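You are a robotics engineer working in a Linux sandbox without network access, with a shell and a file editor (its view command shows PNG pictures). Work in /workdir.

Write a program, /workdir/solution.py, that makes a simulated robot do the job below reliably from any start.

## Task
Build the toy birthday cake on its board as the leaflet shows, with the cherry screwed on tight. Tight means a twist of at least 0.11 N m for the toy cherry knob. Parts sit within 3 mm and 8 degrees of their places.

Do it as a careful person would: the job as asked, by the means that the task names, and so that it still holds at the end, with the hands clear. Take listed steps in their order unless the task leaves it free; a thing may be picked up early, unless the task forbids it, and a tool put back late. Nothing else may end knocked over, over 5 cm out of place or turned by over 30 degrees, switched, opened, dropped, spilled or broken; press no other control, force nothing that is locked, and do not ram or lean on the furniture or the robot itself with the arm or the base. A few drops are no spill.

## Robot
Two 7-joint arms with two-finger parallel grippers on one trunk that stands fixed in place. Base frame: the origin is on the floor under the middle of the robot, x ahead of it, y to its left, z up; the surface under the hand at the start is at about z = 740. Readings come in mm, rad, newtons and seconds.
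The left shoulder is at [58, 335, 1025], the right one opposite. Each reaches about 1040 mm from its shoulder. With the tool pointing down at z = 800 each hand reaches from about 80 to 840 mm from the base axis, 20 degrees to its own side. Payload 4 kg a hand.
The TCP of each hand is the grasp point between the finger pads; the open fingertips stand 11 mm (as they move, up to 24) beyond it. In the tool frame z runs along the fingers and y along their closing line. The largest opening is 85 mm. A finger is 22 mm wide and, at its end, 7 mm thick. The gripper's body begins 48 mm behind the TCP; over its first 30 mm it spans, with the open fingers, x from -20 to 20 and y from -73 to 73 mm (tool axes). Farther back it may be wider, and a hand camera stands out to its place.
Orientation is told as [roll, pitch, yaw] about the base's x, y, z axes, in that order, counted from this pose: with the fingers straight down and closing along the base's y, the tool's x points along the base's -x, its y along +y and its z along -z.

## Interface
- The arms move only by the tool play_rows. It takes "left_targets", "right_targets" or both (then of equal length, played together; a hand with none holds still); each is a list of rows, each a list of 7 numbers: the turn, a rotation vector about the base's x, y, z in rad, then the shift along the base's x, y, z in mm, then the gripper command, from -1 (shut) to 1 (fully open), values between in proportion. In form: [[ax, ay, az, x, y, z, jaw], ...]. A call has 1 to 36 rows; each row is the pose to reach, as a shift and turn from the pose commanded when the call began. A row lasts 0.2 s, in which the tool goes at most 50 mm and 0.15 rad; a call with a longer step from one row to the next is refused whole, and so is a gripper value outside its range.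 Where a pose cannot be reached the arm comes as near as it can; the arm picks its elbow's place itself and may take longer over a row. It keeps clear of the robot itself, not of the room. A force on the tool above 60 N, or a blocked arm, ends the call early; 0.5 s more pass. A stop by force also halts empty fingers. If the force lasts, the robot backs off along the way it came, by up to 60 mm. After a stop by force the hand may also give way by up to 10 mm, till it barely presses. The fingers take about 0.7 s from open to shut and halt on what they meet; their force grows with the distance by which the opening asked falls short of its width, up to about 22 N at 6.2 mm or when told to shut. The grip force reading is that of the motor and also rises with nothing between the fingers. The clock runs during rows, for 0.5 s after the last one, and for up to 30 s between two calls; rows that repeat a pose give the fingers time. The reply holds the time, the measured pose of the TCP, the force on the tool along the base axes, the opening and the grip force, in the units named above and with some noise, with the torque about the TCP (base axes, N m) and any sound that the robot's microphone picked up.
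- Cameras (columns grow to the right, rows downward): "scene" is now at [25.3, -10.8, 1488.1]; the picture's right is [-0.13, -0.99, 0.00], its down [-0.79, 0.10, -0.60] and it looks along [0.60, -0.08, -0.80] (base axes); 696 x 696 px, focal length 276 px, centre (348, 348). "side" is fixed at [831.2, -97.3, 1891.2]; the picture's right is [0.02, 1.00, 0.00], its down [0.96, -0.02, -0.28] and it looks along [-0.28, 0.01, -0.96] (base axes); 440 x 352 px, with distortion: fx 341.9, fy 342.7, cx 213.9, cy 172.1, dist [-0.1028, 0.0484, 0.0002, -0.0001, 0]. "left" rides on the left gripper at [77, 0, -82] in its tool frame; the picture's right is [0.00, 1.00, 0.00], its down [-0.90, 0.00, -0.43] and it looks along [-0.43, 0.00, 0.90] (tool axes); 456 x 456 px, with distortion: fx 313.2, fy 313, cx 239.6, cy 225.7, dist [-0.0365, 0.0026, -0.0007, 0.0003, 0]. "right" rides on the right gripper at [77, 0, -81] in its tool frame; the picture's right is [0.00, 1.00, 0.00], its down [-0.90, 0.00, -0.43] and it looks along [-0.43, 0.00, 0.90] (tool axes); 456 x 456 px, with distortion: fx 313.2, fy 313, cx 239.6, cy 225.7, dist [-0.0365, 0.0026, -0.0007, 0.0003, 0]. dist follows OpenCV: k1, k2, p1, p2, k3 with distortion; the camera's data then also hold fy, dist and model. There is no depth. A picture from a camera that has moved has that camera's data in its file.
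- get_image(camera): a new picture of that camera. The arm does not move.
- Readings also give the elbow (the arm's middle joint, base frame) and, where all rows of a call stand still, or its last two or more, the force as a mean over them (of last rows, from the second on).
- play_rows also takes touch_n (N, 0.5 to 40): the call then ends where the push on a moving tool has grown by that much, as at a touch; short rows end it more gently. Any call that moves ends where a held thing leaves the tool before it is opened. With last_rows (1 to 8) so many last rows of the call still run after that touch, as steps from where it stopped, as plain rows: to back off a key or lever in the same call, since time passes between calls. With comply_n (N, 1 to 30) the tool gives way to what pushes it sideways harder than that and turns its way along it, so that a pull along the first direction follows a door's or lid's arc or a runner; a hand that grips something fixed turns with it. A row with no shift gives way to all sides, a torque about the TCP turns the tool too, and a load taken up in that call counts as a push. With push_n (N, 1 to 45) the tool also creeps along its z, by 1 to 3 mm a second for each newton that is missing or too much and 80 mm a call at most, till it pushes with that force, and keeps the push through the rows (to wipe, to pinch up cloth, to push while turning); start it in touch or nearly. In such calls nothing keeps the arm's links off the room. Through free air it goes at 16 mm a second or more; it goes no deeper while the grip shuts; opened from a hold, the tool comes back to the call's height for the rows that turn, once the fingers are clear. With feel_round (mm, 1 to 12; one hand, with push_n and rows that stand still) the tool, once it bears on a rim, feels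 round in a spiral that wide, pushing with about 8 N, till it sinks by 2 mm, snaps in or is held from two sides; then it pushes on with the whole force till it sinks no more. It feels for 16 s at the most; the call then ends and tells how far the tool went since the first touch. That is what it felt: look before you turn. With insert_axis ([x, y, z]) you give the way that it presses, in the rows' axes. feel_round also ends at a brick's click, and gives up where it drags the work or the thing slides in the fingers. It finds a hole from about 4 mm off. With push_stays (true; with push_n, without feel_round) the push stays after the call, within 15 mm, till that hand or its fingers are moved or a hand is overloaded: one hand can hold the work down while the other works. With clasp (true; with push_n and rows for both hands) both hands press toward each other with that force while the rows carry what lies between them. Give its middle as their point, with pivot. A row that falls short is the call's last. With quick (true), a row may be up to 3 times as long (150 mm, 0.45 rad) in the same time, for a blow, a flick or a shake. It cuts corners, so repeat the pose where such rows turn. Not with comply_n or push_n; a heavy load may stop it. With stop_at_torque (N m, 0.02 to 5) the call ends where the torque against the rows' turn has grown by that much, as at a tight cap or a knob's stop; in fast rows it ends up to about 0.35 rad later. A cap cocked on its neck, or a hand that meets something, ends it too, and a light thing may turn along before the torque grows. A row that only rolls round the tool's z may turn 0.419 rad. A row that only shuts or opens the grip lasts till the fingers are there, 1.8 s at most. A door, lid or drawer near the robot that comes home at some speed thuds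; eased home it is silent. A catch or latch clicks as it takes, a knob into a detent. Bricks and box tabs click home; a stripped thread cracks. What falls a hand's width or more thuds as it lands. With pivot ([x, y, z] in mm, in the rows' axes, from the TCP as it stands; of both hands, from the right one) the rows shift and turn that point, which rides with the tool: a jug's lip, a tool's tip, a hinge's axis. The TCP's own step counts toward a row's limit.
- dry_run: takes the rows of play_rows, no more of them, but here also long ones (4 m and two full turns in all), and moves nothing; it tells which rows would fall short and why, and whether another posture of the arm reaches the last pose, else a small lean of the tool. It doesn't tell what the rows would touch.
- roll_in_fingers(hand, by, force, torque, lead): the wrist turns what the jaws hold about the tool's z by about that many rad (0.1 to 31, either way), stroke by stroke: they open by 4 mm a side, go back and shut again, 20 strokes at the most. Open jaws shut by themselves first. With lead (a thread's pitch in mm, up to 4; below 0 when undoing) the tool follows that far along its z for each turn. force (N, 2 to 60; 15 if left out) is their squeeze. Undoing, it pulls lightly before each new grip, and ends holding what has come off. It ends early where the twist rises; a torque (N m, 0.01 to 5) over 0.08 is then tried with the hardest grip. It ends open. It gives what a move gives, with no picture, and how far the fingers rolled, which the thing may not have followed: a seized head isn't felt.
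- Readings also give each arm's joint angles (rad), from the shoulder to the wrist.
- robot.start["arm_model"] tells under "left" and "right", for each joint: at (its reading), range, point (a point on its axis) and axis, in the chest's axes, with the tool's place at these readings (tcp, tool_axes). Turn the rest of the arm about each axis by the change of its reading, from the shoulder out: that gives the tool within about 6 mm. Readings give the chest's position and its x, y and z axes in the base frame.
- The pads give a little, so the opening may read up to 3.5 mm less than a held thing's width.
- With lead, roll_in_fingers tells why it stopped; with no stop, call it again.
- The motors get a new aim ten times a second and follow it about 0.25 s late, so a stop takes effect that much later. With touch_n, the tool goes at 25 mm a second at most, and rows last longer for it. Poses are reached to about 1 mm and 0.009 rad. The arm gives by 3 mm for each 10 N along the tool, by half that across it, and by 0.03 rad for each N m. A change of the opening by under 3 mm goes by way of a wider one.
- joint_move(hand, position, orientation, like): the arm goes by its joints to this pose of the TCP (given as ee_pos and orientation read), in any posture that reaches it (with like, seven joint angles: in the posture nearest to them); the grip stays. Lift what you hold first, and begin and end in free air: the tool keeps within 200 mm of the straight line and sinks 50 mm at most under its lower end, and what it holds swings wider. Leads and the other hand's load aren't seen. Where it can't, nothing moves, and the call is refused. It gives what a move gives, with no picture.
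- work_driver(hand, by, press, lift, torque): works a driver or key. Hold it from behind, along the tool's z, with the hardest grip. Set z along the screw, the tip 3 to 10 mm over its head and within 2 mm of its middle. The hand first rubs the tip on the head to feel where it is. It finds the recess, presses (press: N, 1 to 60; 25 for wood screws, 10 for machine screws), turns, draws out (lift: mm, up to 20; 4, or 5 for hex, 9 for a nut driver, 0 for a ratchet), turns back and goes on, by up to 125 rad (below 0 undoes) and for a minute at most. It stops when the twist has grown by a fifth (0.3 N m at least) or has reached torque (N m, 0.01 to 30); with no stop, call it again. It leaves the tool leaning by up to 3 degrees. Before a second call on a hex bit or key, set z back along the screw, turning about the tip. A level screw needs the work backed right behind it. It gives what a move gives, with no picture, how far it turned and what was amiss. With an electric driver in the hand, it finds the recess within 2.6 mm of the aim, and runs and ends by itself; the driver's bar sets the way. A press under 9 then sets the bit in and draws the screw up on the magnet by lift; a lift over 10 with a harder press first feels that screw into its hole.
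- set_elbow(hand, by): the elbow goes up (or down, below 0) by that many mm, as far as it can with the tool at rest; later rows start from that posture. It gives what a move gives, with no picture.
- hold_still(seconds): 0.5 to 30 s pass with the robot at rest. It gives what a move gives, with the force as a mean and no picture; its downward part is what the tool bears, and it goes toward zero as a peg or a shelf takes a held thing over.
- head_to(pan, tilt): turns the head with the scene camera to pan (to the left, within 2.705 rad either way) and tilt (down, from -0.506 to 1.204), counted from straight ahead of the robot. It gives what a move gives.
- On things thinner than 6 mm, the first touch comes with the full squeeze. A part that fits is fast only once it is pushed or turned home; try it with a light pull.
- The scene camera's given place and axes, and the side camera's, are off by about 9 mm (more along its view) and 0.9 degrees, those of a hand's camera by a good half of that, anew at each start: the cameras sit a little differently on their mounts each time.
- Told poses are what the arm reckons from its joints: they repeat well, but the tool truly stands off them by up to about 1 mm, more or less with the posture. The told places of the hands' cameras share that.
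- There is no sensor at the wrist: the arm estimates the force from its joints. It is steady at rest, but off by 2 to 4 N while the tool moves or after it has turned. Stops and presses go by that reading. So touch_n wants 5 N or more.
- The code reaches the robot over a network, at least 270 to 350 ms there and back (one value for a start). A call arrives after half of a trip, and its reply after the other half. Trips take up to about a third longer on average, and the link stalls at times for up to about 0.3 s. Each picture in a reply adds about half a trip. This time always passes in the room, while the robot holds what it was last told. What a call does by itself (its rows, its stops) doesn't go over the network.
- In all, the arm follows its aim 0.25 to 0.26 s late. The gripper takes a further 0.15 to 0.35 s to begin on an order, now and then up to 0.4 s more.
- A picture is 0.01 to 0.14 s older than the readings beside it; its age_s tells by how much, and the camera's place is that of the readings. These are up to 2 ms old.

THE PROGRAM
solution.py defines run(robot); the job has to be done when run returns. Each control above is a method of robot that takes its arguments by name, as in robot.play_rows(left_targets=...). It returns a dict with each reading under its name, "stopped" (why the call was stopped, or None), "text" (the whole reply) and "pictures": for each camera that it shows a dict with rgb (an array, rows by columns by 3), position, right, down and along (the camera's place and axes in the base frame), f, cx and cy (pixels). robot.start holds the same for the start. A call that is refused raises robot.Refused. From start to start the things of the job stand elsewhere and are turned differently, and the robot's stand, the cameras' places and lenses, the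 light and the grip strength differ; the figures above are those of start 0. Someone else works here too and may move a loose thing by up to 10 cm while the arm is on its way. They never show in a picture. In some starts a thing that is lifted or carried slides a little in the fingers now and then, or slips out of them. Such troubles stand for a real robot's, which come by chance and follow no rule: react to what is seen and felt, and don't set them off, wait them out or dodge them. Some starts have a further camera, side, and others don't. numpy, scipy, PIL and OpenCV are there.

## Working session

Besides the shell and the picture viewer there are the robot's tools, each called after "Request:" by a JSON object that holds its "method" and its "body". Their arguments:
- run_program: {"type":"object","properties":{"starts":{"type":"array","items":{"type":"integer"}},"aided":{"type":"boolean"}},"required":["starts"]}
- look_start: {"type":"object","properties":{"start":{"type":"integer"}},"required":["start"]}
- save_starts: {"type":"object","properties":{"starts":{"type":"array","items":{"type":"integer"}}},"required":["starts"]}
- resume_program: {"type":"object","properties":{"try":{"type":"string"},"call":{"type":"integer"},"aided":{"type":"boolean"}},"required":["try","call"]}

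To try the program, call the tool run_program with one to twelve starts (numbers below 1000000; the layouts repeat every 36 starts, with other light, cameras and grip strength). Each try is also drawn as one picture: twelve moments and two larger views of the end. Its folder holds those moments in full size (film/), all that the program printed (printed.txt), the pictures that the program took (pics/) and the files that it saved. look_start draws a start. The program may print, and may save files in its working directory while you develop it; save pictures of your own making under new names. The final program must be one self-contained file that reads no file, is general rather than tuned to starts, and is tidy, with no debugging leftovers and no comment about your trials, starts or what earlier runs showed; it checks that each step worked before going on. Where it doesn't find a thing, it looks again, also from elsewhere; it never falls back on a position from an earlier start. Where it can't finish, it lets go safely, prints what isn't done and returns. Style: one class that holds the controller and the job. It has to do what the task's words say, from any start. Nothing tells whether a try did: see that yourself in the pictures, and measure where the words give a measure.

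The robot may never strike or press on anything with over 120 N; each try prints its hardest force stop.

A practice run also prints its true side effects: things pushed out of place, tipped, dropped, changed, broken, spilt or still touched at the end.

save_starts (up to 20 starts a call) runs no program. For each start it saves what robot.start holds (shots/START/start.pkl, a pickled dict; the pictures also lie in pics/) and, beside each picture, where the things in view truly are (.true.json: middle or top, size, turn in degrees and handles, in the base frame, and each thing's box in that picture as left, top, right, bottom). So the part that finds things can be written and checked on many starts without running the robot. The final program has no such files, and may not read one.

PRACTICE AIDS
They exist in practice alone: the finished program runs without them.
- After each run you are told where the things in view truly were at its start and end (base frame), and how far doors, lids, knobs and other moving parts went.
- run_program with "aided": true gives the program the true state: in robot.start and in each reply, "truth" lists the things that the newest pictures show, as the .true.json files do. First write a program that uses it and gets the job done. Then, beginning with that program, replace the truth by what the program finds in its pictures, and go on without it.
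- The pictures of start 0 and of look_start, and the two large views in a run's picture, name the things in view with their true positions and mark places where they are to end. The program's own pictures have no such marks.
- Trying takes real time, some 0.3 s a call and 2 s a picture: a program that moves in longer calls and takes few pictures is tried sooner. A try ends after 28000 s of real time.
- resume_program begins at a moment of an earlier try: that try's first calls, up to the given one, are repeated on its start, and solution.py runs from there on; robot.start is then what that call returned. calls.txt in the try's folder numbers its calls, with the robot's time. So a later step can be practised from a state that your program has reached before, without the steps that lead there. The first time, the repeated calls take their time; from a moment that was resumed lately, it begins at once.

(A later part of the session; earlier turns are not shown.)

Request:
{"method": "run_program", "body": {"starts": [36,37,38,39,40,41,42,43,44,45,46,47]}}

```text
start 36: the program ran to its end; ended at 1283 s after 513 calls; force stops 0; side effects: none; picture: runs/025_start36/film.png
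truly, at the start (base frame, mm): chocolate toy slice middle [489.0, 141.0, 758.0], turned 114.0 degrees; pink toy slice middle [411.0, -269.0, 758.0], turned 111.0 degrees; chocolate toy slice middle [664.0, 273.0, 758.0], turned -12.0 degrees; pink toy slice middle [550.0, -247.0, 758.0], turned 143.0 degrees; chocolate toy slice middle [603.0, 122.0, 758.0], turned 75.0 degrees; pink toy slice middle [570.0, 329.0, 758.0], turned -172.0 degrees; six-sided toy cake core middle [659.0, -561.0, 793.0], turned -180.0 degrees; toy sponge disc middle [613.0, -382.0, 747.0], turned -70.0 degrees; toy jam disc middle [570.0, -504.0, 744.0], turned 135.0 degrees; toy cream disc middle [822.0, -287.0, 744.0], turned 179.0 degrees; toy sponge disc middle [719.0, -300.0, 747.0], turned 15.0 degrees; toy icing disc middle [432.0, -365.0, 746.0], turned -148.0 degrees; toy berry middle [682.0, 134.0, 761.0], turned 109.0 degrees; toy candle middle [746.0, 274.0, 783.0], turned -89.0 degrees; toy berry middle [468.0, 275.0, 761.0], turned 0.0 degrees; toy candle middle [747.0, 194.0, 783.0], turned -89.0 degrees
truly, at the end (base frame, mm): chocolate toy slice middle [576.0, -24.0, 788.0], turned 147.0 degrees; pink toy slice middle [620.0, 1.0, 788.0], turned 86.0 degrees; chocolate toy slice middle [664.0, -25.0, 788.0], turned 27.0 degrees; pink toy slice middle [664.0, -76.0, 788.0], turned -33.0 degrees; chocolate toy slice middle [620.0, -101.0, 788.0], turned -93.0 degrees; pink toy slice middle [576.0, -76.0, 788.0], turned -153.0 degrees; six-sided toy cake core middle [620.0, -50.0, 823.0], turned -152.0 degrees; toy sponge disc middle [620.0, -50.0, 845.0], turned -38.0 degrees; toy jam disc middle [620.0, -50.0, 824.0], turned -178.0 degrees; toy cream disc middle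 [620.0, -50.0, 833.0], turned -156.0 degrees; toy sponge disc middle [620.0, -50.0, 813.0], turned 55.0 degrees; toy icing disc middle [620.0, -50.0, 858.0], turned -118.0 degrees; toy berry middle [620.0, -104.0, 813.0], turned 139.0 degrees; toy candle middle [620.0, 3.0, 829.0], turned -119.0 degrees; toy berry middle [666.0, -24.0, 813.0], turned -15.0 degrees; toy candle middle [665.0, -77.0, 829.0], turned -106.0 degrees
Looking for a chocolate slice.
Looking for a chocolate slice.
Looking for a chocolate slice.
The cake is built and the cherry is tight.

start 37: the program ran to its end; ended at 1272 s after 467 calls; force stops 0; side effects: none; picture: runs/025_start37/film.png
truly, at the start (base frame, mm): chocolate toy slice middle [436.0, -1.0, 758.0], turned -24.0 degrees; pink toy slice middle [817.0, -287.0, 758.0], turned 38.0 degrees; chocolate toy slice middle [480.0, 138.0, 758.0], turned -18.0 degrees; pink toy slice middle [622.0, -182.0, 758.0], turned -153.0 degrees; chocolate toy slice middle [899.0, 331.0, 758.0], turned 97.0 degrees; pink toy slice middle [641.0, 215.0, 758.0], turned 92.0 degrees; six-sided toy cake core middle [749.0, -490.0, 793.0], turned -122.0 degrees; toy sponge disc middle [548.0, -359.0, 747.0], turned 164.0 degrees; toy jam disc middle [682.0, -359.0, 744.0], turned 40.0 degrees; toy cream disc middle [716.0, -201.0, 744.0], turned 19.0 degrees; toy sponge disc middle [524.0, -208.0, 747.0], turned 87.0 degrees; toy icing disc middle [912.0, -324.0, 746.0], turned -18.0 degrees; toy berry middle [619.0, 337.0, 761.0], turned -140.0 degrees; toy candle middle [775.0, 335.0, 783.0], turned -90.0 degrees; toy berry middle [724.0, 240.0, 761.0], turned -1.0 degrees; toy candle middle [775.0, 255.0, 783.0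], turned -90.0 degrees
truly, at the end (base frame, mm): chocolate toy slice middle [625.0, 25.0, 788.0], turned 148.0 degrees; pink toy slice middle [670.0, 51.0, 788.0], turned 87.0 degrees; chocolate toy slice middle [670.0, -51.0, 788.0], turned -93.0 degrees; pink toy slice middle [714.0, -25.0, 788.0], turned -32.0 degrees; chocolate toy slice middle [714.0, 26.0, 788.0], turned 28.0 degrees; pink toy slice middle [625.0, -26.0, 788.0], turned -153.0 degrees; six-sided toy cake core middle [671.0, 1.0, 823.0], turned -92.0 degrees; toy sponge disc middle [670.0, 0.0, 813.0], turned -172.0 degrees; toy jam disc middle [670.0, 1.0, 824.0], turned 71.0 degrees; toy cream disc middle [670.0, 1.0, 833.0], turned 35.0 degrees; toy sponge disc middle [670.0, 1.0, 845.0], turned 111.0 degrees; toy icing disc middle [670.0, 1.0, 858.0], turned -2.0 degrees; toy berry middle [716.0, 27.0, 813.0], turned -169.0 degrees; toy candle middle [624.0, -27.0, 829.0], turned -105.0 degrees; toy berry middle [670.0, -53.0, 813.0], turned -61.0 degrees; toy candle middle [715.0, -26.0, 829.0], turned -120.0 degrees
Looking for a pink slice.
The cake is built and the cherry is tight.

start 38: the program ran to its end; ended at 1270 s after 479 calls; force stops 0; side effects: none; picture: runs/025_start38/film.png
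truly, at the start (base frame, mm): chocolate toy slice middle [379.0, -12.0, 758.0], turned 146.0 degrees; pink toy slice middle [731.0, -291.0, 758.0], turned 47.0 degrees; chocolate toy slice middle [831.0, 259.0, 758.0], turned -108.0 degrees; pink toy slice middle [404.0, -269.0, 758.0], turned 119.0 degrees; chocolate toy slice middle [505.0, 127.0, 758.0], turned 140.0 degrees; pink toy slice middle [520.0, 232.0, 758.0], turned -59.0 degrees; six-sided toy cake core middle [400.0, -150.0, 793.0], turned 69.0 degrees; toy sponge disc middle [490.0, -488.0, 747.0], turned 175.0 degrees; toy jam disc middle [517.0, -224.0, 744.0], turned -11.0 degrees; toy cream disc middle [539.0, -390.0, 744.0], turned 41.0 degrees; toy sponge disc middle [609.0, -273.0, 747.0], turned 160.0 degrees; toy icing disc middle [716.0, -386.0, 746.0], turned 80.0 degrees; toy berry middle [750.0, 414.0, 761.0], turned 12.0 degrees; toy candle middle [696.0, 270.0, 783.0], turned -89.0 degrees; toy berry middle [521.0, 353.0, 761.0], turned 20.0 degrees; toy candle middle [697.0, 190.0, 783.0], turned -89.0 degrees
truly, at the end (base frame, mm): chocolate toy slice middle [575.0, -24.0, 788.0], turned 147.0 degrees; pink toy slice middle [664.0, -76.0, 788.0], turned -34.0 degrees; chocolate toy slice middle [664.0, -25.0, 788.0], turned 26.0 degrees; pink toy slice middle [620.0, 1.0, 788.0], turned 87.0 degrees; chocolate toy slice middle [620.0, -101.0, 788.0], turned -93.0 degrees; pink toy slice middle [575.0, -76.0, 788.0], turned -154.0 degrees; six-sided toy cake core middle [620.0, -50.0, 823.0], turned 88.0 degrees; toy sponge disc middle [620.0, -50.0, 813.0], turned -100.0 degrees; toy jam disc middle [620.0, -50.0, 824.0], turned 6.0 degrees; toy cream disc middle [620.0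, -50.0, 833.0], turned 86.0 degrees; toy sponge disc middle [620.0, -50.0, 845.0], turned -175.0 degrees; toy icing disc middle [620.0, -50.0, 858.0], turned 111.0 degrees; toy berry middle [665.0, -24.0, 813.0], turned -18.0 degrees; toy candle middle [666.0, -77.0, 829.0], turned -120.0 degrees; toy berry middle [620.0, -102.0, 813.0], turned -26.0 degrees; toy candle middle [620.0, 3.0, 829.0], turned -105.0 degrees
A chocolate slice slipped out of the fingers.
Looking for a chocolate slice.
The cake is built and the cherry is tight.

start 39: the program ran to its end; ended at 1195 s after 444 calls; force stops 0; side effects: none; picture: runs/025_start39/film.png
truly, at the start (base frame, mm): chocolate toy slice middle [375.0, 107.0, 758.0], turned -66.0 degrees; pink toy slice middle [317.0, -70.0, 758.0], turned -119.0 degrees; chocolate toy slice middle [475.0, 370.0, 758.0], turned -115.0 degrees; pink toy slice middle [726.0, -162.0, 758.0], turned -42.0 degrees; chocolate toy slice middle [810.0, 416.0, 758.0], turned -35.0 degrees; pink toy slice middle [816.0, 309.0, 758.0], turned -85.0 degrees; six-sided toy cake core middle [575.0, -217.0, 793.0], turned -65.0 degrees; toy sponge disc middle [494.0, -353.0, 747.0], turned -141.0 degrees; toy jam disc middle [805.0, -289.0, 744.0], turned -56.0 degrees; toy cream disc middle [596.0, -311.0, 744.0], turned 170.0 degrees; toy sponge disc middle [476.0, -110.0, 747.0], turned 9.0 degrees; toy icing disc middle [705.0, -286.0, 746.0], turned -7.0 degrees; toy berry middle [630.0, 223.0, 761.0], turned 82.0 degrees; toy candle middle [731.0, 426.0, 783.0], turned -92.0 degrees; toy berry middle [578.0, 197.0, 761.0], turned 88.0 degrees; toy candle middle [729.0, 346.0, 783.0], turned -92.0 degrees
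truly, at the end (base frame, mm): chocolate toy slice middle [576.0, 76.0, 788.0], turned 147.0 degrees; pink toy slice middle [620.0, 101.0, 788.0], turned 87.0 degrees; chocolate toy slice middle [664.0, 75.0, 788.0], turned 28.0 degrees; pink toy slice middle [664.0, 24.0, 788.0], turned -33.0 degrees; chocolate toy slice middle [620.0, -1.0, 788.0], turned -93.0 degrees; pink toy slice middle [576.0, 24.0, 788.0], turned -153.0 degrees; six-sided toy cake core middle [619.0, 50.0, 823.0], turned -31.0 degrees; toy sponge disc middle [620.0, 50.0, 813.0], turned -82.0 degrees; toy jam disc middle [620.0, 50.0, 824.0], turned -19.0 degrees; toy cream disc middle [620.0, 49.0, 833.0], turned -154.0 degrees; toy sponge disc middle [620.0, 50.0, 845.0], turned 38.0 degrees; toy icing disc middle [619.0, 49.0, 858.0], turned 30.0 degrees; toy berry middle [574.0, 77.0, 813.0], turned 68.0 degrees; toy candle middle [666.0, 23.0, 829.0], turned -122.0 degrees; toy berry middle [620.0, -3.0, 813.0], turned 73.0 degrees; toy candle middle [620.0, 103.0, 829.0], turned -107.0 degrees
The cake is built and the cherry is tight.

start 40: the program ran to its end; ended at 1275 s after 487 calls; force stops 0; side effects: none; picture: runs/025_start40/film.png
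truly, at the start (base frame, mm): chocolate toy slice middle [456.0, 240.0, 758.0], turned 80.0 degrees; pink toy slice middle [418.0, -19.0, 758.0], turned 169.0 degrees; chocolate toy slice middle [542.0, 290.0, 758.0], turned 1.0 degrees; pink toy slice middle [557.0, -150.0, 758.0], turned -109.0 degrees; chocolate toy slice middle [634.0, 248.0, 758.0], turned 149.0 degrees; pink toy slice middle [496.0, 390.0, 758.0], turned -89.0 degrees; six-sided toy cake core middle [493.0, -451.0, 793.0], turned -67.0 degrees; toy sponge disc middle [591.0, -311.0, 747.0], turned -8.0 degrees; toy jam disc middle [346.0, -190.0, 744.0], turned 124.0 degrees; toy cream disc middle [789.0, -334.0, 744.0], turned 96.0 degrees; toy sponge disc middle [692.0, -130.0, 747.0], turned -45.0 degrees; toy icing disc middle [832.0, -238.0, 746.0], turned 144.0 degrees; toy berry middle [791.0, 214.0, 761.0], turned 169.0 degrees; toy candle middle [718.0, 384.0, 783.0], turned -89.0 degrees; toy berry middle [660.0, 438.0, 761.0], turned -117.0 degrees; toy candle middle [720.0, 304.0, 783.0], turned -89.0 degrees
truly, at the end (base frame, mm): chocolate toy slice middle [575.0, 76.0, 788.0], turned 148.0 degrees; pink toy slice middle [664.0, 25.0, 788.0], turned -33.0 degrees; chocolate toy slice middle [664.0, 75.0, 788.0], turned 27.0 degrees; pink toy slice middle [575.0, 24.0, 788.0], turned -153.0 degrees; chocolate toy slice middle [620.0, -1.0, 788.0], turned -94.0 degrees; pink toy slice middle [620.0, 101.0, 788.0], turned 88.0 degrees; six-sided toy cake core middle [620.0, 50.0, 823.0], turned -32.0 degrees; toy sponge disc middle [621.0, 49.0, 813.0], turned 18.0 degrees; toy jam disc middle [620.0, 50.0, 824.0], turned 164.0 degrees; toy cream disc middle [620.0,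 50.0, 833.0], turned 147.0 degrees; toy sponge disc middle [620.0, 50.0, 845.0], turned -28.0 degrees; toy icing disc middle [620.0, 50.0, 858.0], turned 174.0 degrees; toy berry middle [620.0, -4.0, 813.0], turned -109.0 degrees; toy candle middle [666.0, 23.0, 829.0], turned -118.0 degrees; toy berry middle [574.0, 76.0, 813.0], turned -138.0 degrees; toy candle middle [574.0, 23.0, 829.0], turned -118.0 degrees
Looking for a sponge disc.
A icing disc slipped out of the fingers.
Looking for a icing disc.
The cake is built and the cherry is tight.

start 41: the program ran to its end; ended at 1291 s after 492 calls; force stops 0; side effects: none; picture: runs/025_start41/film.png
truly, at the start (base frame, mm): chocolate toy slice middle [418.0, -4.0, 758.0], turned -114.0 degrees; pink toy slice middle [416.0, -118.0, 758.0], turned 67.0 degrees; chocolate toy slice middle [604.0, 256.0, 758.0], turned 8.0 degrees; pink toy slice middle [492.0, -231.0, 758.0], turned 64.0 degrees; chocolate toy slice middle [615.0, 115.0, 758.0], turned 102.0 degrees; pink toy slice middle [394.0, 112.0, 758.0], turned -84.0 degrees; six-sided toy cake core middle [459.0, -332.0, 793.0], turned -9.0 degrees; toy sponge disc middle [713.0, -366.0, 747.0], turned 87.0 degrees; toy jam disc middle [647.0, -247.0, 744.0], turned -176.0 degrees; toy cream disc middle [899.0, -415.0, 744.0], turned 158.0 degrees; toy sponge disc middle [758.0, -239.0, 747.0], turned -32.0 degrees; toy icing disc middle [758.0, -540.0, 746.0], turned -177.0 degrees; toy berry middle [643.0, 208.0, 751.0], turned -45.0 degrees; toy candle middle [725.0, 285.0, 783.0], turned -90.0 degrees; toy berry middle [775.0, 104.0, 761.0], turned 132.0 degrees; toy candle middle [725.0, 205.0, 783.0], turned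 -90.0 degrees
truly, at the end (base frame, mm): chocolate toy slice middle [664.0, -24.0, 788.0], turned 27.0 degrees; pink toy slice middle [575.0, -75.0, 788.0], turned -153.0 degrees; chocolate toy slice middle [620.0, -100.0, 788.0], turned -93.0 degrees; pink toy slice middle [665.0, -75.0, 788.0], turned -33.0 degrees; chocolate toy slice middle [576.0, -25.0, 788.0], turned 148.0 degrees; pink toy slice middle [620.0, 2.0, 788.0], turned 87.0 degrees; six-sided toy cake core middle [620.0, -50.0, 823.0], turned 29.0 degrees; toy sponge disc middle [620.0, -49.0, 845.0], turned 119.0 degrees; toy jam disc middle [620.0, -49.0, 824.0], turned -153.0 degrees; toy cream disc middle [620.0, -49.0, 833.0], turned -140.0 degrees; toy sponge disc middle [621.0, -50.0, 813.0], turned -15.0 degrees; toy icing disc middle [620.0, -49.0, 858.0], turned -131.0 degrees; toy berry middle [619.0, -102.0, 813.0], turned -55.0 degrees; toy candle middle [666.0, -76.0, 829.0], turned -120.0 degrees; toy berry middle [666.0, -23.0, 813.0], turned 43.0 degrees; toy candle middle [620.0, 4.0, 829.0], turned -105.0 degrees
Looking for a jam disc.
The cake is built and the cherry is tight.

start 42: the program ran to its end; ended at 1284 s after 487 calls; force stops 0; side effects: none; picture: runs/025_start42/film.png
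truly, at the start (base frame, mm): chocolate toy slice middle [601.0, 239.0, 758.0], turned 59.0 degrees; pink toy slice middle [393.0, -61.0, 758.0], turned 85.0 degrees; chocolate toy slice middle [543.0, 365.0, 758.0], turned -112.0 degrees; pink toy slice middle [694.0, -415.0, 758.0], turned 103.0 degrees; chocolate toy slice middle [445.0, 83.0, 758.0], turned -113.0 degrees; pink toy slice middle [468.0, 253.0, 758.0], turned -24.0 degrees; six-sided toy cake core middle [340.0, -227.0, 793.0], turned 5.0 degrees; toy sponge disc middle [532.0, -165.0, 747.0], turned -120.0 degrees; toy jam disc middle [695.0, -315.0, 744.0], turned -101.0 degrees; toy cream disc middle [649.0, -215.0, 744.0], turned 153.0 degrees; toy sponge disc middle [834.0, -304.0, 747.0], turned 54.0 degrees; toy icing disc middle [528.0, -309.0, 746.0], turned -42.0 degrees; toy berry middle [630.0, 317.0, 761.0], turned 70.0 degrees; toy candle middle [725.0, 385.0, 783.0], turned -90.0 degrees; toy berry middle [701.0, 546.0, 761.0], turned -159.0 degrees; toy candle middle [725.0, 305.0, 783.0], turned -90.0 degrees
truly, at the end (base frame, mm): chocolate toy slice middle [664.0, 75.0, 788.0], turned 27.0 degrees; pink toy slice middle [665.0, 24.0, 788.0], turned -33.0 degrees; chocolate toy slice middle [620.0, -1.0, 788.0], turned -93.0 degrees; pink toy slice middle [620.0, 101.0, 788.0], turned 86.0 degrees; chocolate toy slice middle [576.0, 76.0, 788.0], turned 146.0 degrees; pink toy slice middle [576.0, 25.0, 788.0], turned -154.0 degrees; six-sided toy cake core middle [620.0, 50.0, 823.0], turned 28.0 degrees; toy sponge disc middle [620.0, 50.0, 845.0], turned -96.0 degrees; toy jam disc middle [621.0, 50.0, 824.0], turned -55.0 degrees; toy cream disc middle [620.0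, 50.0, 833.0], turned 177.0 degrees; toy sponge disc middle [621.0, 50.0, 813.0], turned 94.0 degrees; toy icing disc middle [620.0, 50.0, 858.0], turned -4.0 degrees; toy berry middle [620.0, -2.0, 813.0], turned 41.0 degrees; toy candle middle [667.0, 23.0, 829.0], turned -120.0 degrees; toy berry middle [574.0, 77.0, 813.0], turned 156.0 degrees; toy candle middle [621.0, 104.0, 829.0], turned -105.0 degrees
Looking for a jam disc.
The cake is built and the cherry is tight.

start 43: the program ran to its end; ended at 1301 s after 480 calls; force stops 0; side effects: none; picture: runs/025_start43/film.png
truly, at the start (base frame, mm): chocolate toy slice middle [499.0, 143.0, 758.0], turned -47.0 degrees; pink toy slice middle [553.0, -340.0, 758.0], turned -19.0 degrees; chocolate toy slice middle [642.0, 231.0, 758.0], turned -162.0 degrees; pink toy slice middle [322.0, -327.0, 758.0], turned -103.0 degrees; chocolate toy slice middle [630.0, 89.0, 758.0], turned 67.0 degrees; pink toy slice middle [401.0, -79.0, 758.0], turned 3.0 degrees; six-sided toy cake core middle [424.0, -545.0, 793.0], turned -61.0 degrees; toy sponge disc middle [555.0, -485.0, 747.0], turned -99.0 degrees; toy jam disc middle [907.0, -415.0, 744.0], turned -166.0 degrees; toy cream disc middle [455.0, -198.0, 744.0], turned 78.0 degrees; toy sponge disc middle [649.0, -322.0, 747.0], turned 167.0 degrees; toy icing disc middle [691.0, -461.0, 746.0], turned -69.0 degrees; toy berry middle [539.0, 295.0, 761.0], turned -141.0 degrees; toy candle middle [725.0, 235.0, 783.0], turned -90.0 degrees; toy berry middle [786.0, 352.0, 761.0], turned 138.0 degrees; toy candle middle [725.0, 155.0, 783.0], turned -90.0 degrees
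truly, at the end (base frame, mm): chocolate toy slice middle [576.0, -74.0, 788.0], turned 148.0 degrees; pink toy slice middle [575.0, -126.0, 788.0], turned -152.0 degrees; chocolate toy slice middle [620.0, -152.0, 788.0], turned -93.0 degrees; pink toy slice middle [664.0, -126.0, 788.0], turned -32.0 degrees; chocolate toy slice middle [664.0, -75.0, 788.0], turned 29.0 degrees; pink toy slice middle [620.0, -49.0, 788.0], turned 88.0 degrees; six-sided toy cake core middle [620.0, -101.0, 823.0], turned -30.0 degrees; toy sponge disc middle [620.0, -100.0, 845.0], turned -57.0 degrees; toy jam disc middle [620.0, -101.0, 824.0], turned -101.0 degrees; toy cream disc middle [620.0, -101.0, 833.0], turned 90.0 degrees; toy sponge disc middle [620.0, -101.0, 813.0], turned -159.0 degrees; toy icing disc middle [620.0, -100.0, 858.0], turned -27.0 degrees; toy berry middle [665.0, -74.0, 813.0], turned -157.0 degrees; toy candle middle [666.0, -127.0, 829.0], turned -8.0 degrees; toy berry middle [574.0, -73.0, 813.0], turned 100.0 degrees; toy candle middle [574.0, -126.0, 829.0], turned -120.0 degrees
Looking for a chocolate slice.
The cake is built and the cherry is tight.

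start 44: the program ran to its end; ended at 1208 s after 461 calls; force stops 0; side effects: none; picture: runs/025_start44/film.png
truly, at the start (base frame, mm): chocolate toy slice middle [505.0, 267.0, 758.0], turned 14.0 degrees; pink toy slice middle [399.0, -47.0, 758.0], turned -131.0 degrees; chocolate toy slice middle [416.0, 130.0, 758.0], turned 164.0 degrees; pink toy slice middle [472.0, -284.0, 758.0], turned 148.0 degrees; chocolate toy slice middle [600.0, 222.0, 758.0], turned 117.0 degrees; pink toy slice middle [625.0, 395.0, 758.0], turned 53.0 degrees; six-sided toy cake core middle [346.0, -334.0, 793.0], turned -80.0 degrees; toy sponge disc middle [595.0, -226.0, 747.0], turned -90.0 degrees; toy jam disc middle [575.0, -351.0, 744.0], turned -109.0 degrees; toy cream disc middle [542.0, -122.0, 744.0], turned 117.0 degrees; toy sponge disc middle [742.0, -132.0, 747.0], turned 165.0 degrees; toy icing disc middle [775.0, -276.0, 746.0], turned 128.0 degrees; toy berry middle [876.0, 301.0, 761.0], turned 2.0 degrees; toy candle middle [737.0, 392.0, 783.0], turned -94.0 degrees; toy berry middle [585.0, 507.0, 761.0], turned 136.0 degrees; toy candle middle [731.0, 313.0, 783.0], turned -94.0 degrees
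truly, at the end (base frame, mm): chocolate toy slice middle [620.0, -1.0, 788.0], turned -93.0 degrees; pink toy slice middle [620.0, 102.0, 788.0], turned 87.0 degrees; chocolate toy slice middle [575.0, 76.0, 788.0], turned 147.0 degrees; pink toy slice middle [575.0, 25.0, 788.0], turned -154.0 degrees; chocolate toy slice middle [664.0, 76.0, 788.0], turned 27.0 degrees; pink toy slice middle [664.0, 25.0, 788.0], turned -33.0 degrees; six-sided toy cake core middle [620.0, 51.0, 823.0], turned -30.0 degrees; toy sponge disc middle [620.0, 51.0, 845.0], turned -57.0 degrees; toy jam disc middle [620.0, 51.0, 824.0], turned -75.0 degrees; toy cream disc middle [620.0, 51.0, 833.0], turned 135.0 degrees; toy sponge disc middle [620.0, 50.0, 813.0], turned -168.0 degrees; toy icing disc middle [619.0, 51.0, 858.0], turned 162.0 degrees; toy berry middle [574.0, 77.0, 813.0], turned -29.0 degrees; toy candle middle [665.0, 24.0, 829.0], turned -124.0 degrees; toy berry middle [666.0, 76.0, 813.0], turned 90.0 degrees; toy candle middle [620.0, 103.0, 829.0], turned -109.0 degrees
Looking for a chocolate slice.
The cake is built and the cherry is tight.

start 45: the program ran to its end; ended at 1211 s after 471 calls; force stops 0; side effects: none; picture: runs/025_start45/film.png
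truly, at the start (base frame, mm): chocolate toy slice middle [389.0, -131.0, 758.0], turned 31.0 degrees; pink toy slice middle [502.0, -306.0, 758.0], turned 139.0 degrees; chocolate toy slice middle [458.0, 125.0, 758.0], turned -29.0 degrees; pink toy slice middle [718.0, -277.0, 758.0], turned 164.0 degrees; chocolate toy slice middle [388.0, 4.0, 758.0], turned -57.0 degrees; pink toy slice middle [470.0, 244.0, 758.0], turned 76.0 degrees; six-sided toy cake core middle [346.0, -319.0, 793.0], turned -86.0 degrees; toy sponge disc middle [615.0, -288.0, 747.0], turned 103.0 degrees; toy jam disc middle [656.0, -521.0, 744.0], turned 114.0 degrees; toy cream disc middle [683.0, -416.0, 744.0], turned 35.0 degrees; toy sponge disc middle [873.0, -350.0, 747.0], turned 145.0 degrees; toy icing disc middle [325.0, -422.0, 746.0], turned 161.0 degrees; toy berry middle [843.0, 255.0, 761.0], turned 55.0 degrees; toy candle middle [673.0, 236.0, 783.0], turned -96.0 degrees; toy berry middle [549.0, 223.0, 761.0], turned 116.0 degrees; toy candle middle [665.0, 157.0, 783.0], turned -96.0 degrees
truly, at the end (base frame, mm): chocolate toy slice middle [665.0, -74.0, 788.0], turned 27.0 degrees; pink toy slice middle [665.0, -126.0, 788.0], turned -33.0 degrees; chocolate toy slice middle [575.0, -74.0, 788.0], turned 147.0 degrees; pink toy slice middle [576.0, -126.0, 788.0], turned -153.0 degrees; chocolate toy slice middle [620.0, -151.0, 788.0], turned -93.0 degrees; pink toy slice middle [620.0, -49.0, 788.0], turned 88.0 degrees; six-sided toy cake core middle [620.0, -100.0, 823.0], turned -91.0 degrees; toy sponge disc middle [620.0, -100.0, 845.0], turned 120.0 degrees; toy jam disc middle [620.0, -100.0, 824.0], turned 152.0 degrees; toy cream disc middle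 [620.0, -100.0, 833.0], turned 66.0 degrees; toy sponge disc middle [620.0, -100.0, 813.0], turned -169.0 degrees; toy icing disc middle [620.0, -100.0, 858.0], turned -152.0 degrees; toy berry middle [667.0, -74.0, 813.0], turned 9.0 degrees; toy candle middle [574.0, -127.0, 829.0], turned -127.0 degrees; toy berry middle [573.0, -74.0, 813.0], turned 93.0 degrees; toy candle middle [620.0, -48.0, 829.0], turned -111.0 degrees
The cake is built and the cherry is tight.

start 46: the program ran to its end; ended at 1344 s after 491 calls; force stops 0; side effects: none; picture: runs/025_start46/film.png
truly, at the start (base frame, mm): chocolate toy slice middle [901.0, 224.0, 758.0], turned -17.0 degrees; pink toy slice middle [521.0, -326.0, 758.0], turned 48.0 degrees; chocolate toy slice middle [543.0, 179.0, 758.0], turned 110.0 degrees; pink toy slice middle [450.0, -455.0, 758.0], turned -129.0 degrees; chocolate toy slice middle [445.0, 29.0, 758.0], turned -11.0 degrees; pink toy slice middle [550.0, 282.0, 758.0], turned 2.0 degrees; six-sided toy cake core middle [704.0, -541.0, 793.0], turned -47.0 degrees; toy sponge disc middle [596.0, -225.0, 747.0], turned 50.0 degrees; toy jam disc middle [569.0, -434.0, 744.0], turned -100.0 degrees; toy cream disc middle [794.0, -401.0, 744.0], turned 71.0 degrees; toy sponge disc middle [694.0, -399.0, 747.0], turned -90.0 degrees; toy icing disc middle [709.0, -242.0, 746.0], turned -14.0 degrees; toy berry middle [866.0, 373.0, 761.0], turned 103.0 degrees; toy candle middle [725.0, 285.0, 783.0], turned -90.0 degrees; toy berry middle [370.0, 166.0, 761.0], turned -31.0 degrees; toy candle middle [725.0, 205.0, 783.0], turned -90.0 degrees
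truly, at the end (base frame, mm): chocolate toy slice middle [664.0, -24.0, 788.0], turned 28.0 degrees; pink toy slice middle [576.0, -75.0, 788.0], turned -153.0 degrees; chocolate toy slice middle [620.0, -101.0, 788.0], turned -93.0 degrees; pink toy slice middle [620.0, 2.0, 788.0], turned 88.0 degrees; chocolate toy slice middle [576.0, -25.0, 788.0], turned 148.0 degrees; pink toy slice middle [664.0, -75.0, 788.0], turned -32.0 degrees; six-sided toy cake core middle [620.0, -50.0, 823.0], turned -29.0 degrees; toy sponge disc middle [620.0, -50.0, 813.0], turned 83.0 degrees; toy jam disc middle [620.0, -50.0, 824.0], turned -61.0 degrees; toy cream disc middle [620.0, -49.0, 833.0], turned 105.0 degrees; toy sponge disc middle [620.0, -49.0, 845.0], turned -57.0 degrees; toy icing disc middle [620.0, -50.0, 858.0], turned 11.0 degrees; toy berry middle [665.0, -23.0, 813.0], turned -3.0 degrees; toy candle middle [620.0, 4.0, 829.0], turned -121.0 degrees; toy berry middle [574.0, -24.0, 813.0], turned -61.0 degrees; toy candle middle [665.0, -76.0, 829.0], turned -120.0 degrees
The cake is built and the cherry is tight.

start 47: the program ran to its end; ended at 1346 s after 485 calls; force stops 0; side effects: none; picture: runs/025_start47/film.png
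truly, at the start (base frame, mm): chocolate toy slice middle [583.0, 125.0, 758.0], turned 68.0 degrees; pink toy slice middle [403.0, -72.0, 758.0], turned -165.0 degrees; chocolate toy slice middle [618.0, 232.0, 758.0], turned 81.0 degrees; pink toy slice middle [609.0, -561.0, 758.0], turned -92.0 degrees; chocolate toy slice middle [611.0, 348.0, 758.0], turned 179.0 degrees; pink toy slice middle [372.0, 229.0, 758.0], turned 136.0 degrees; six-sided toy cake core middle [619.0, -224.0, 793.0], turned -170.0 degrees; toy sponge disc middle [560.0, -368.0, 747.0], turned -82.0 degrees; toy jam disc middle [387.0, -301.0, 744.0], turned 156.0 degrees; toy cream disc middle [371.0, -422.0, 744.0], turned 91.0 degrees; toy sponge disc middle [699.0, -294.0, 747.0], turned -86.0 degrees; toy icing disc middle [698.0, -422.0, 746.0], turned 142.0 degrees; toy berry middle [764.0, 25.0, 761.0], turned -11.0 degrees; toy candle middle [717.0, 272.0, 783.0], turned -87.0 degrees; toy berry middle [479.0, 204.0, 761.0], turned -174.0 degrees; toy candle middle [721.0, 192.0, 783.0], turned -87.0 degrees
truly, at the end (base frame, mm): chocolate toy slice middle [620.0, -100.0, 788.0], turned -93.0 degrees; pink toy slice middle [664.0, -75.0, 788.0], turned -34.0 degrees; chocolate toy slice middle [576.0, -24.0, 788.0], turned 147.0 degrees; pink toy slice middle [576.0, -75.0, 788.0], turned -154.0 degrees; chocolate toy slice middle [665.0, -24.0, 788.0], turned 26.0 degrees; pink toy slice middle [620.0, 2.0, 788.0], turned 86.0 degrees; six-sided toy cake core middle [620.0, -49.0, 823.0], turned -151.0 degrees; toy sponge disc middle [620.0, -50.0, 813.0], turned -18.0 degrees; toy jam disc middle [620.0, -50.0, 824.0], turned -169.0 degrees; toy cream disc middle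 [620.0, -49.0, 833.0], turned 74.0 degrees; toy sponge disc middle [620.0, -49.0, 845.0], turned -60.0 degrees; toy icing disc middle [620.0, -49.0, 858.0], turned -176.0 degrees; toy berry middle [666.0, -23.0, 813.0], turned -72.0 degrees; toy candle middle [574.0, -76.0, 829.0], turned -116.0 degrees; toy berry middle [574.0, -23.0, 813.0], turned 170.0 degrees; toy candle middle [665.0, -76.0, 829.0], turned -102.0 degrees
Looking for a cream disc.
The cake is built and the cherry is tight.
```

```bash
cd /workdir; ls runs/025_start36/film; python3 -c "
from PIL import Image
import glob
for f in sorted(glob.glob('runs/025_start36/film/*'))[-3:]+['runs/025_start36/film.png']: print(f,Image.open(f).size)"; ls runs/025_start36/pics | tail -4; ls runs/025_start36/pics | wc -l
```

```text
00_0s.png
01_35s.png
02_75s.png
03_121s.png
04_219s.png
05_304s.png
06_421s.png
07_579s.png
08_794s.png
09_967s.png
10_1135s.png
11_1283s.png
runs/025_start36/film/09_967s.png (640, 400)
runs/025_start36/film/10_1135s.png (640, 400)
runs/025_start36/film/11_1283s.png (640, 400)
runs/025_start36/film.png (1280, 1000)
559_left.json
559_left.png
566_left.json
566_left.png
180
```

View /workdir/runs/025_start36/film.png

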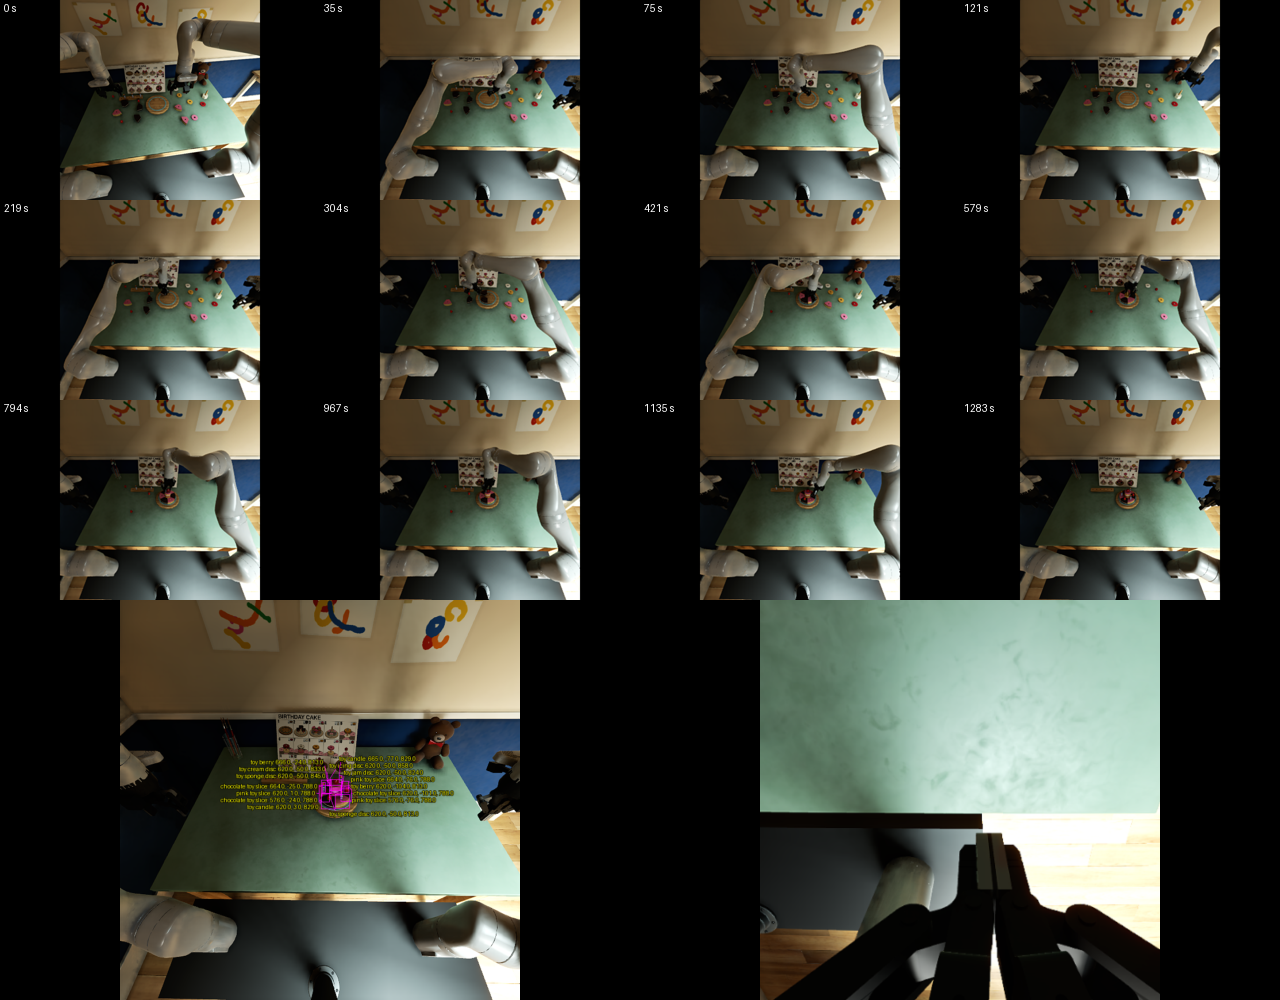

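```bash
cd /workdir; cat > last.py <<'EOF'
import sys,glob,cv2,numpy as np
pre=sys.argv[1]; k=int(sys.argv[2]) if len(sys.argv)>2 else 1
ims=[]
for d in sorted(glob.glob(f'runs/{pre}*')):
    f=sorted(glob.glob(d+'/pics/*.png'),key=lambda f:int(f.split('/')[-1].split('_')[0]))[-k]
    im=cv2.imread(f); im=(255*(im/255)**.65).astype('u1')
    cv2.putText(im,d.split('start')[1],(5,25),0,.9,(0,255,255),2); ims.append(im)
while len(ims)%4: ims.append(ims[0]*0)
cv2.imwrite('v/a.png',np.vstack([np.hstack(ims[i:i+4]) for i in range(0,len(ims),4)]))
EOF
python3 last.py 025
```

```text
(no output)
```

View /workdir/v/a.png

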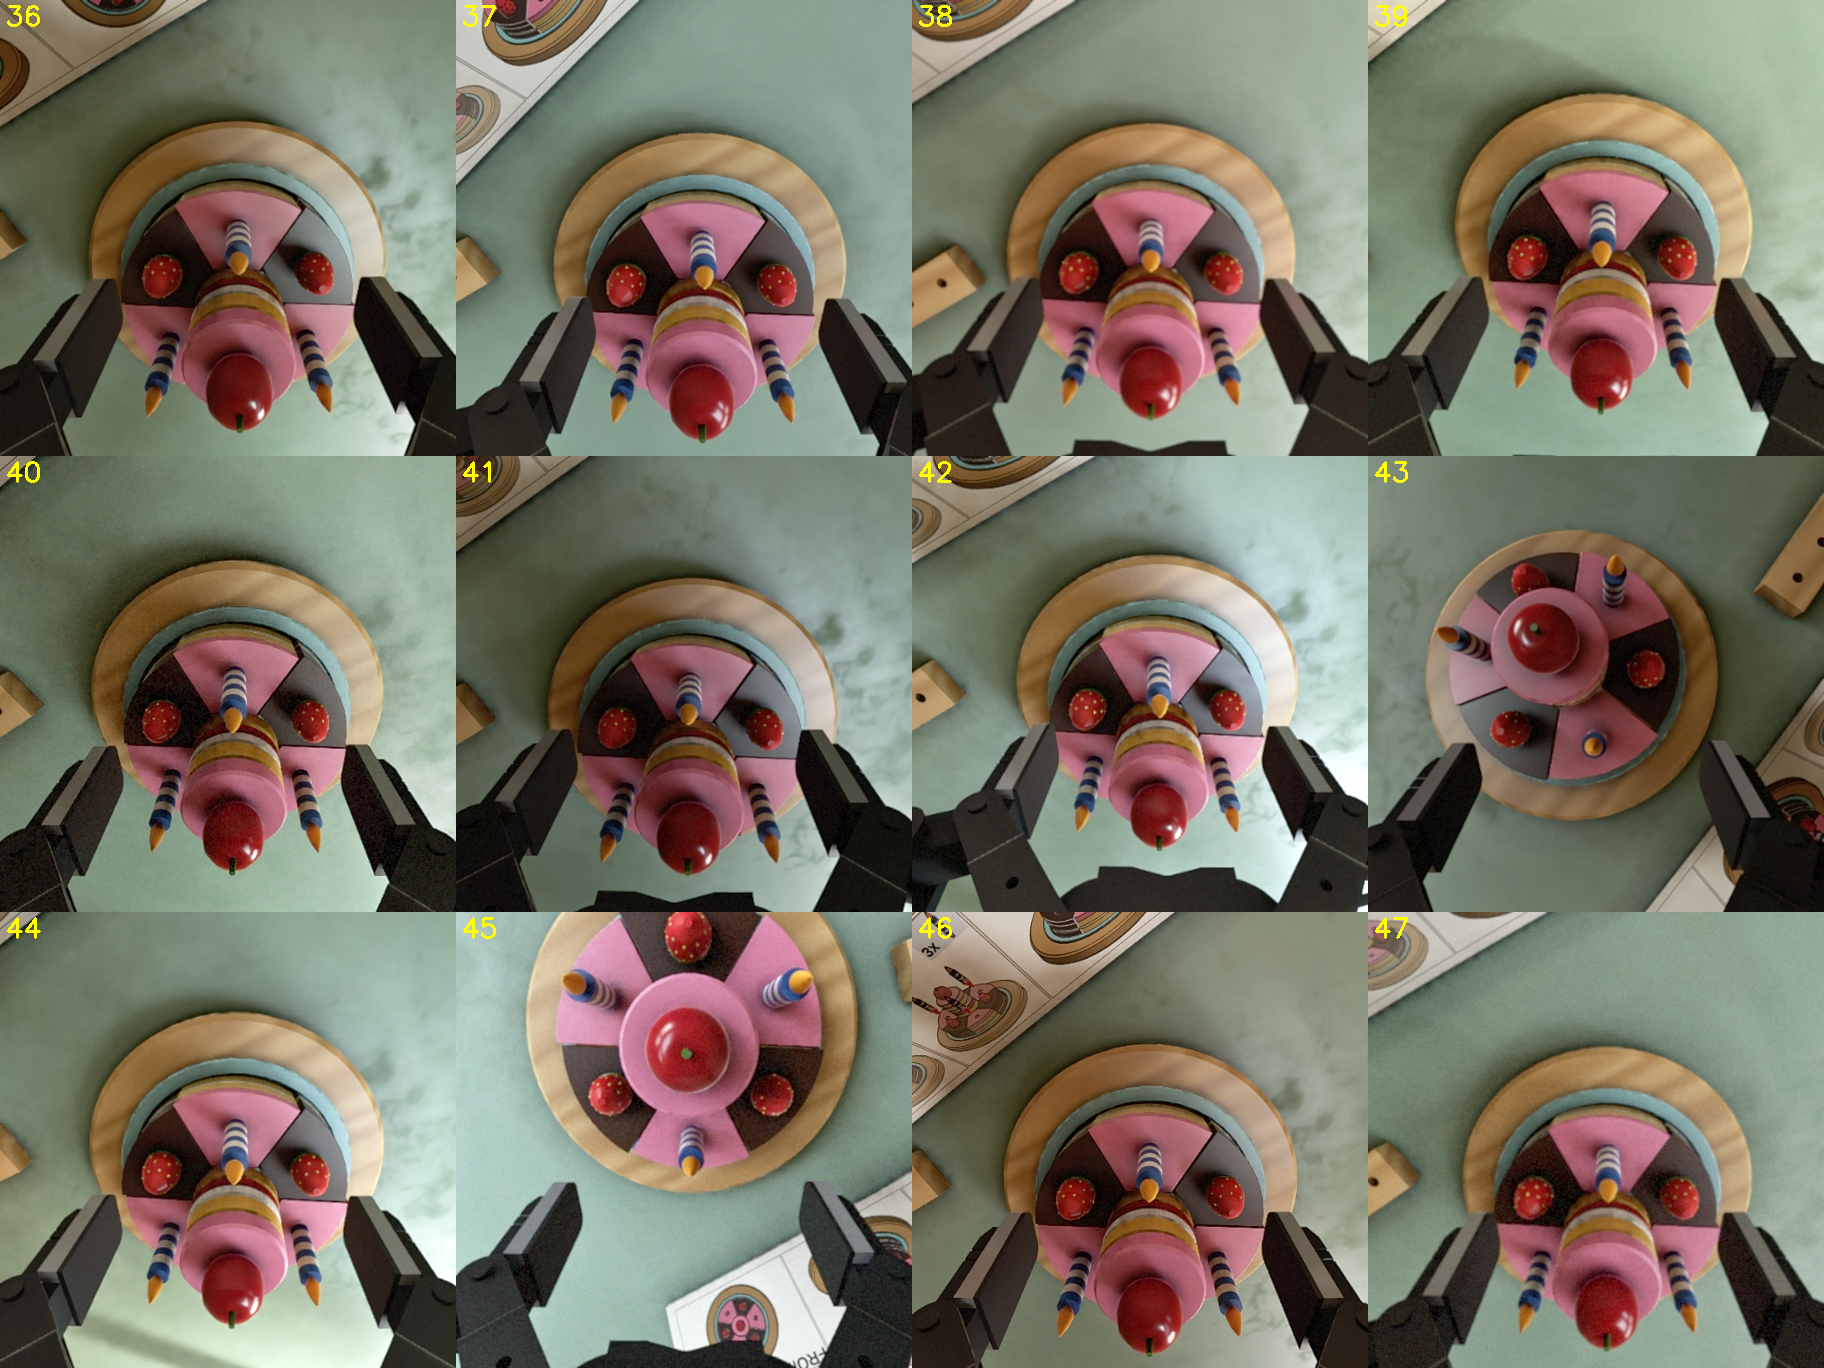

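```bash
cd /workdir; python3 last.py 025 4; python3 -c "
import cv2; im=cv2.imread('v/a.png'); cv2.imwrite('v/a.png',cv2.resize(im,None,fx=.7,fy=.7,interpolation=cv2.INTER_AREA))"; for d in runs/025*; do echo $d $(grep -c roll_in $d/calls.txt); done; grep -h roll_in runs/025_start36/calls.txt; grep -h "rolled\|  cherry" runs/024_start29/log.txt | cut -c1-200
```

```text
runs/025_start36 9
runs/025_start37 9
runs/025_start38 9
runs/025_start39 9
runs/025_start40 9
runs/025_start41 9
runs/025_start42 9
runs/025_start43 9
runs/025_start44 9
runs/025_start45 9
runs/025_start46 9
runs/025_start47 15
359 787.7 s roll_in_fingers
362 817.2 s roll_in_fingers
365 847.1 s roll_in_fingers
368 876.4 s roll_in_fingers
371 916.2 s roll_in_fingers
373 950.4 s roll_in_fingers
375 967.0 s roll_in_fingers
377 980.2 s roll_in_fingers
379 994.3 s roll_in_fingers
  rolled 821.3 6.283 3 None [-0.2  0.4 -0.9]
  rolled 851.6 6.283 3 None [-0.5 -0.3 -0.9]
  rolled 881.8 6.283 3 None [-1.6 -0.6 -0.1]
  rolled 912.5 6.283 3 None [-0.5  0.5 -0.7]
  rolled 942.8 6.283 3 None [-0.8 -0.4 -0.5]
  rolled 972.7 6.283 3 None [-0.9 -0.1 -1.6]
  rolled 995.0 0.646 2 the twist at the wrist rose to the torque asked for [-0.4 -0.1 -0. ]
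  rolled 1010.1 0.14 2 the twist at the wrist rose to the torque asked for [-0.5 -0.1  0.4]
  rolled 1024.4 0.192 2 the twist at the wrist rose to the torque asked for [-0.4 -0.4  0.3]
  cherry p63 sup 0.88 [ 0.1  0.2 -0.3]
```

View /workdir/v/a.png

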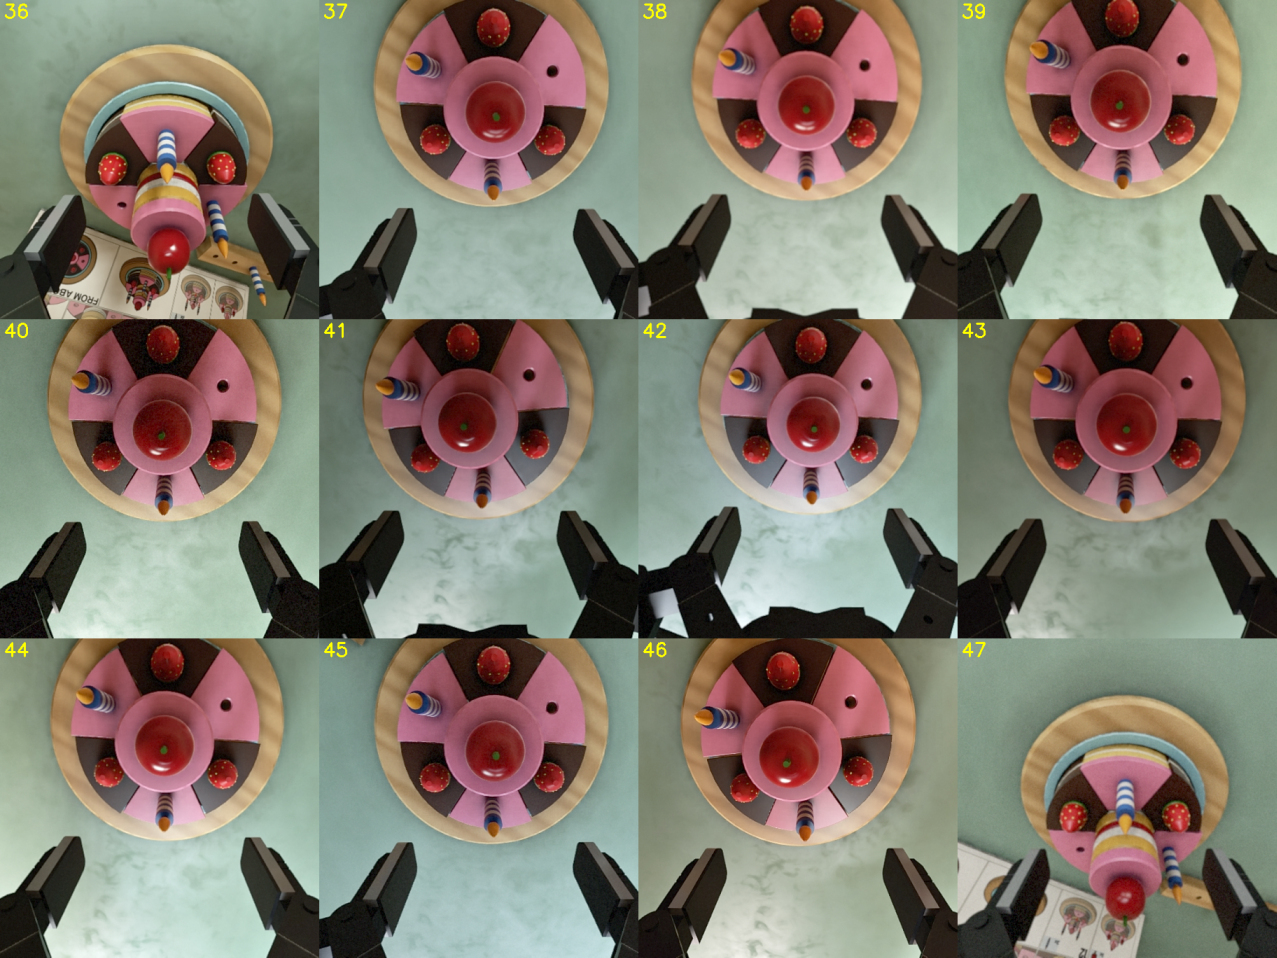

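```bash
cd /workdir; awk '{d=$2-p; p=$2; if($4=="roll_in_fingers") printf "%s:%.0f ",$1,d}' runs/025_start47/calls.txt; echo; for s in 36 37 38; do awk '{d=$2-p; p=$2; if($4=="roll_in_fingers") printf "%s:%.0f ",$1,d}' runs/025_start$s/calls.txt; echo; done; for d in runs/0[12]*; do n=$(grep -c "  rolled" $d/log.txt 2>/dev/null); [ "${n:-0}" -gt 10 ] && echo $d $n; done
```

```text
317:34 319:33 321:23 324:34 326:24 329:24 332:16 334:13 336:14 338:12 340:15 342:14 344:14 346:13 348:13 
359:23 362:23 365:24 368:23 371:33 373:33 375:16 377:12 379:13 
326:33 328:33 330:33 332:33 334:34 336:34 338:16 340:13 342:12 
333:33 335:33 337:33 339:34 341:33 343:24 346:15 348:13 350:12 
runs/013_start22 20
```

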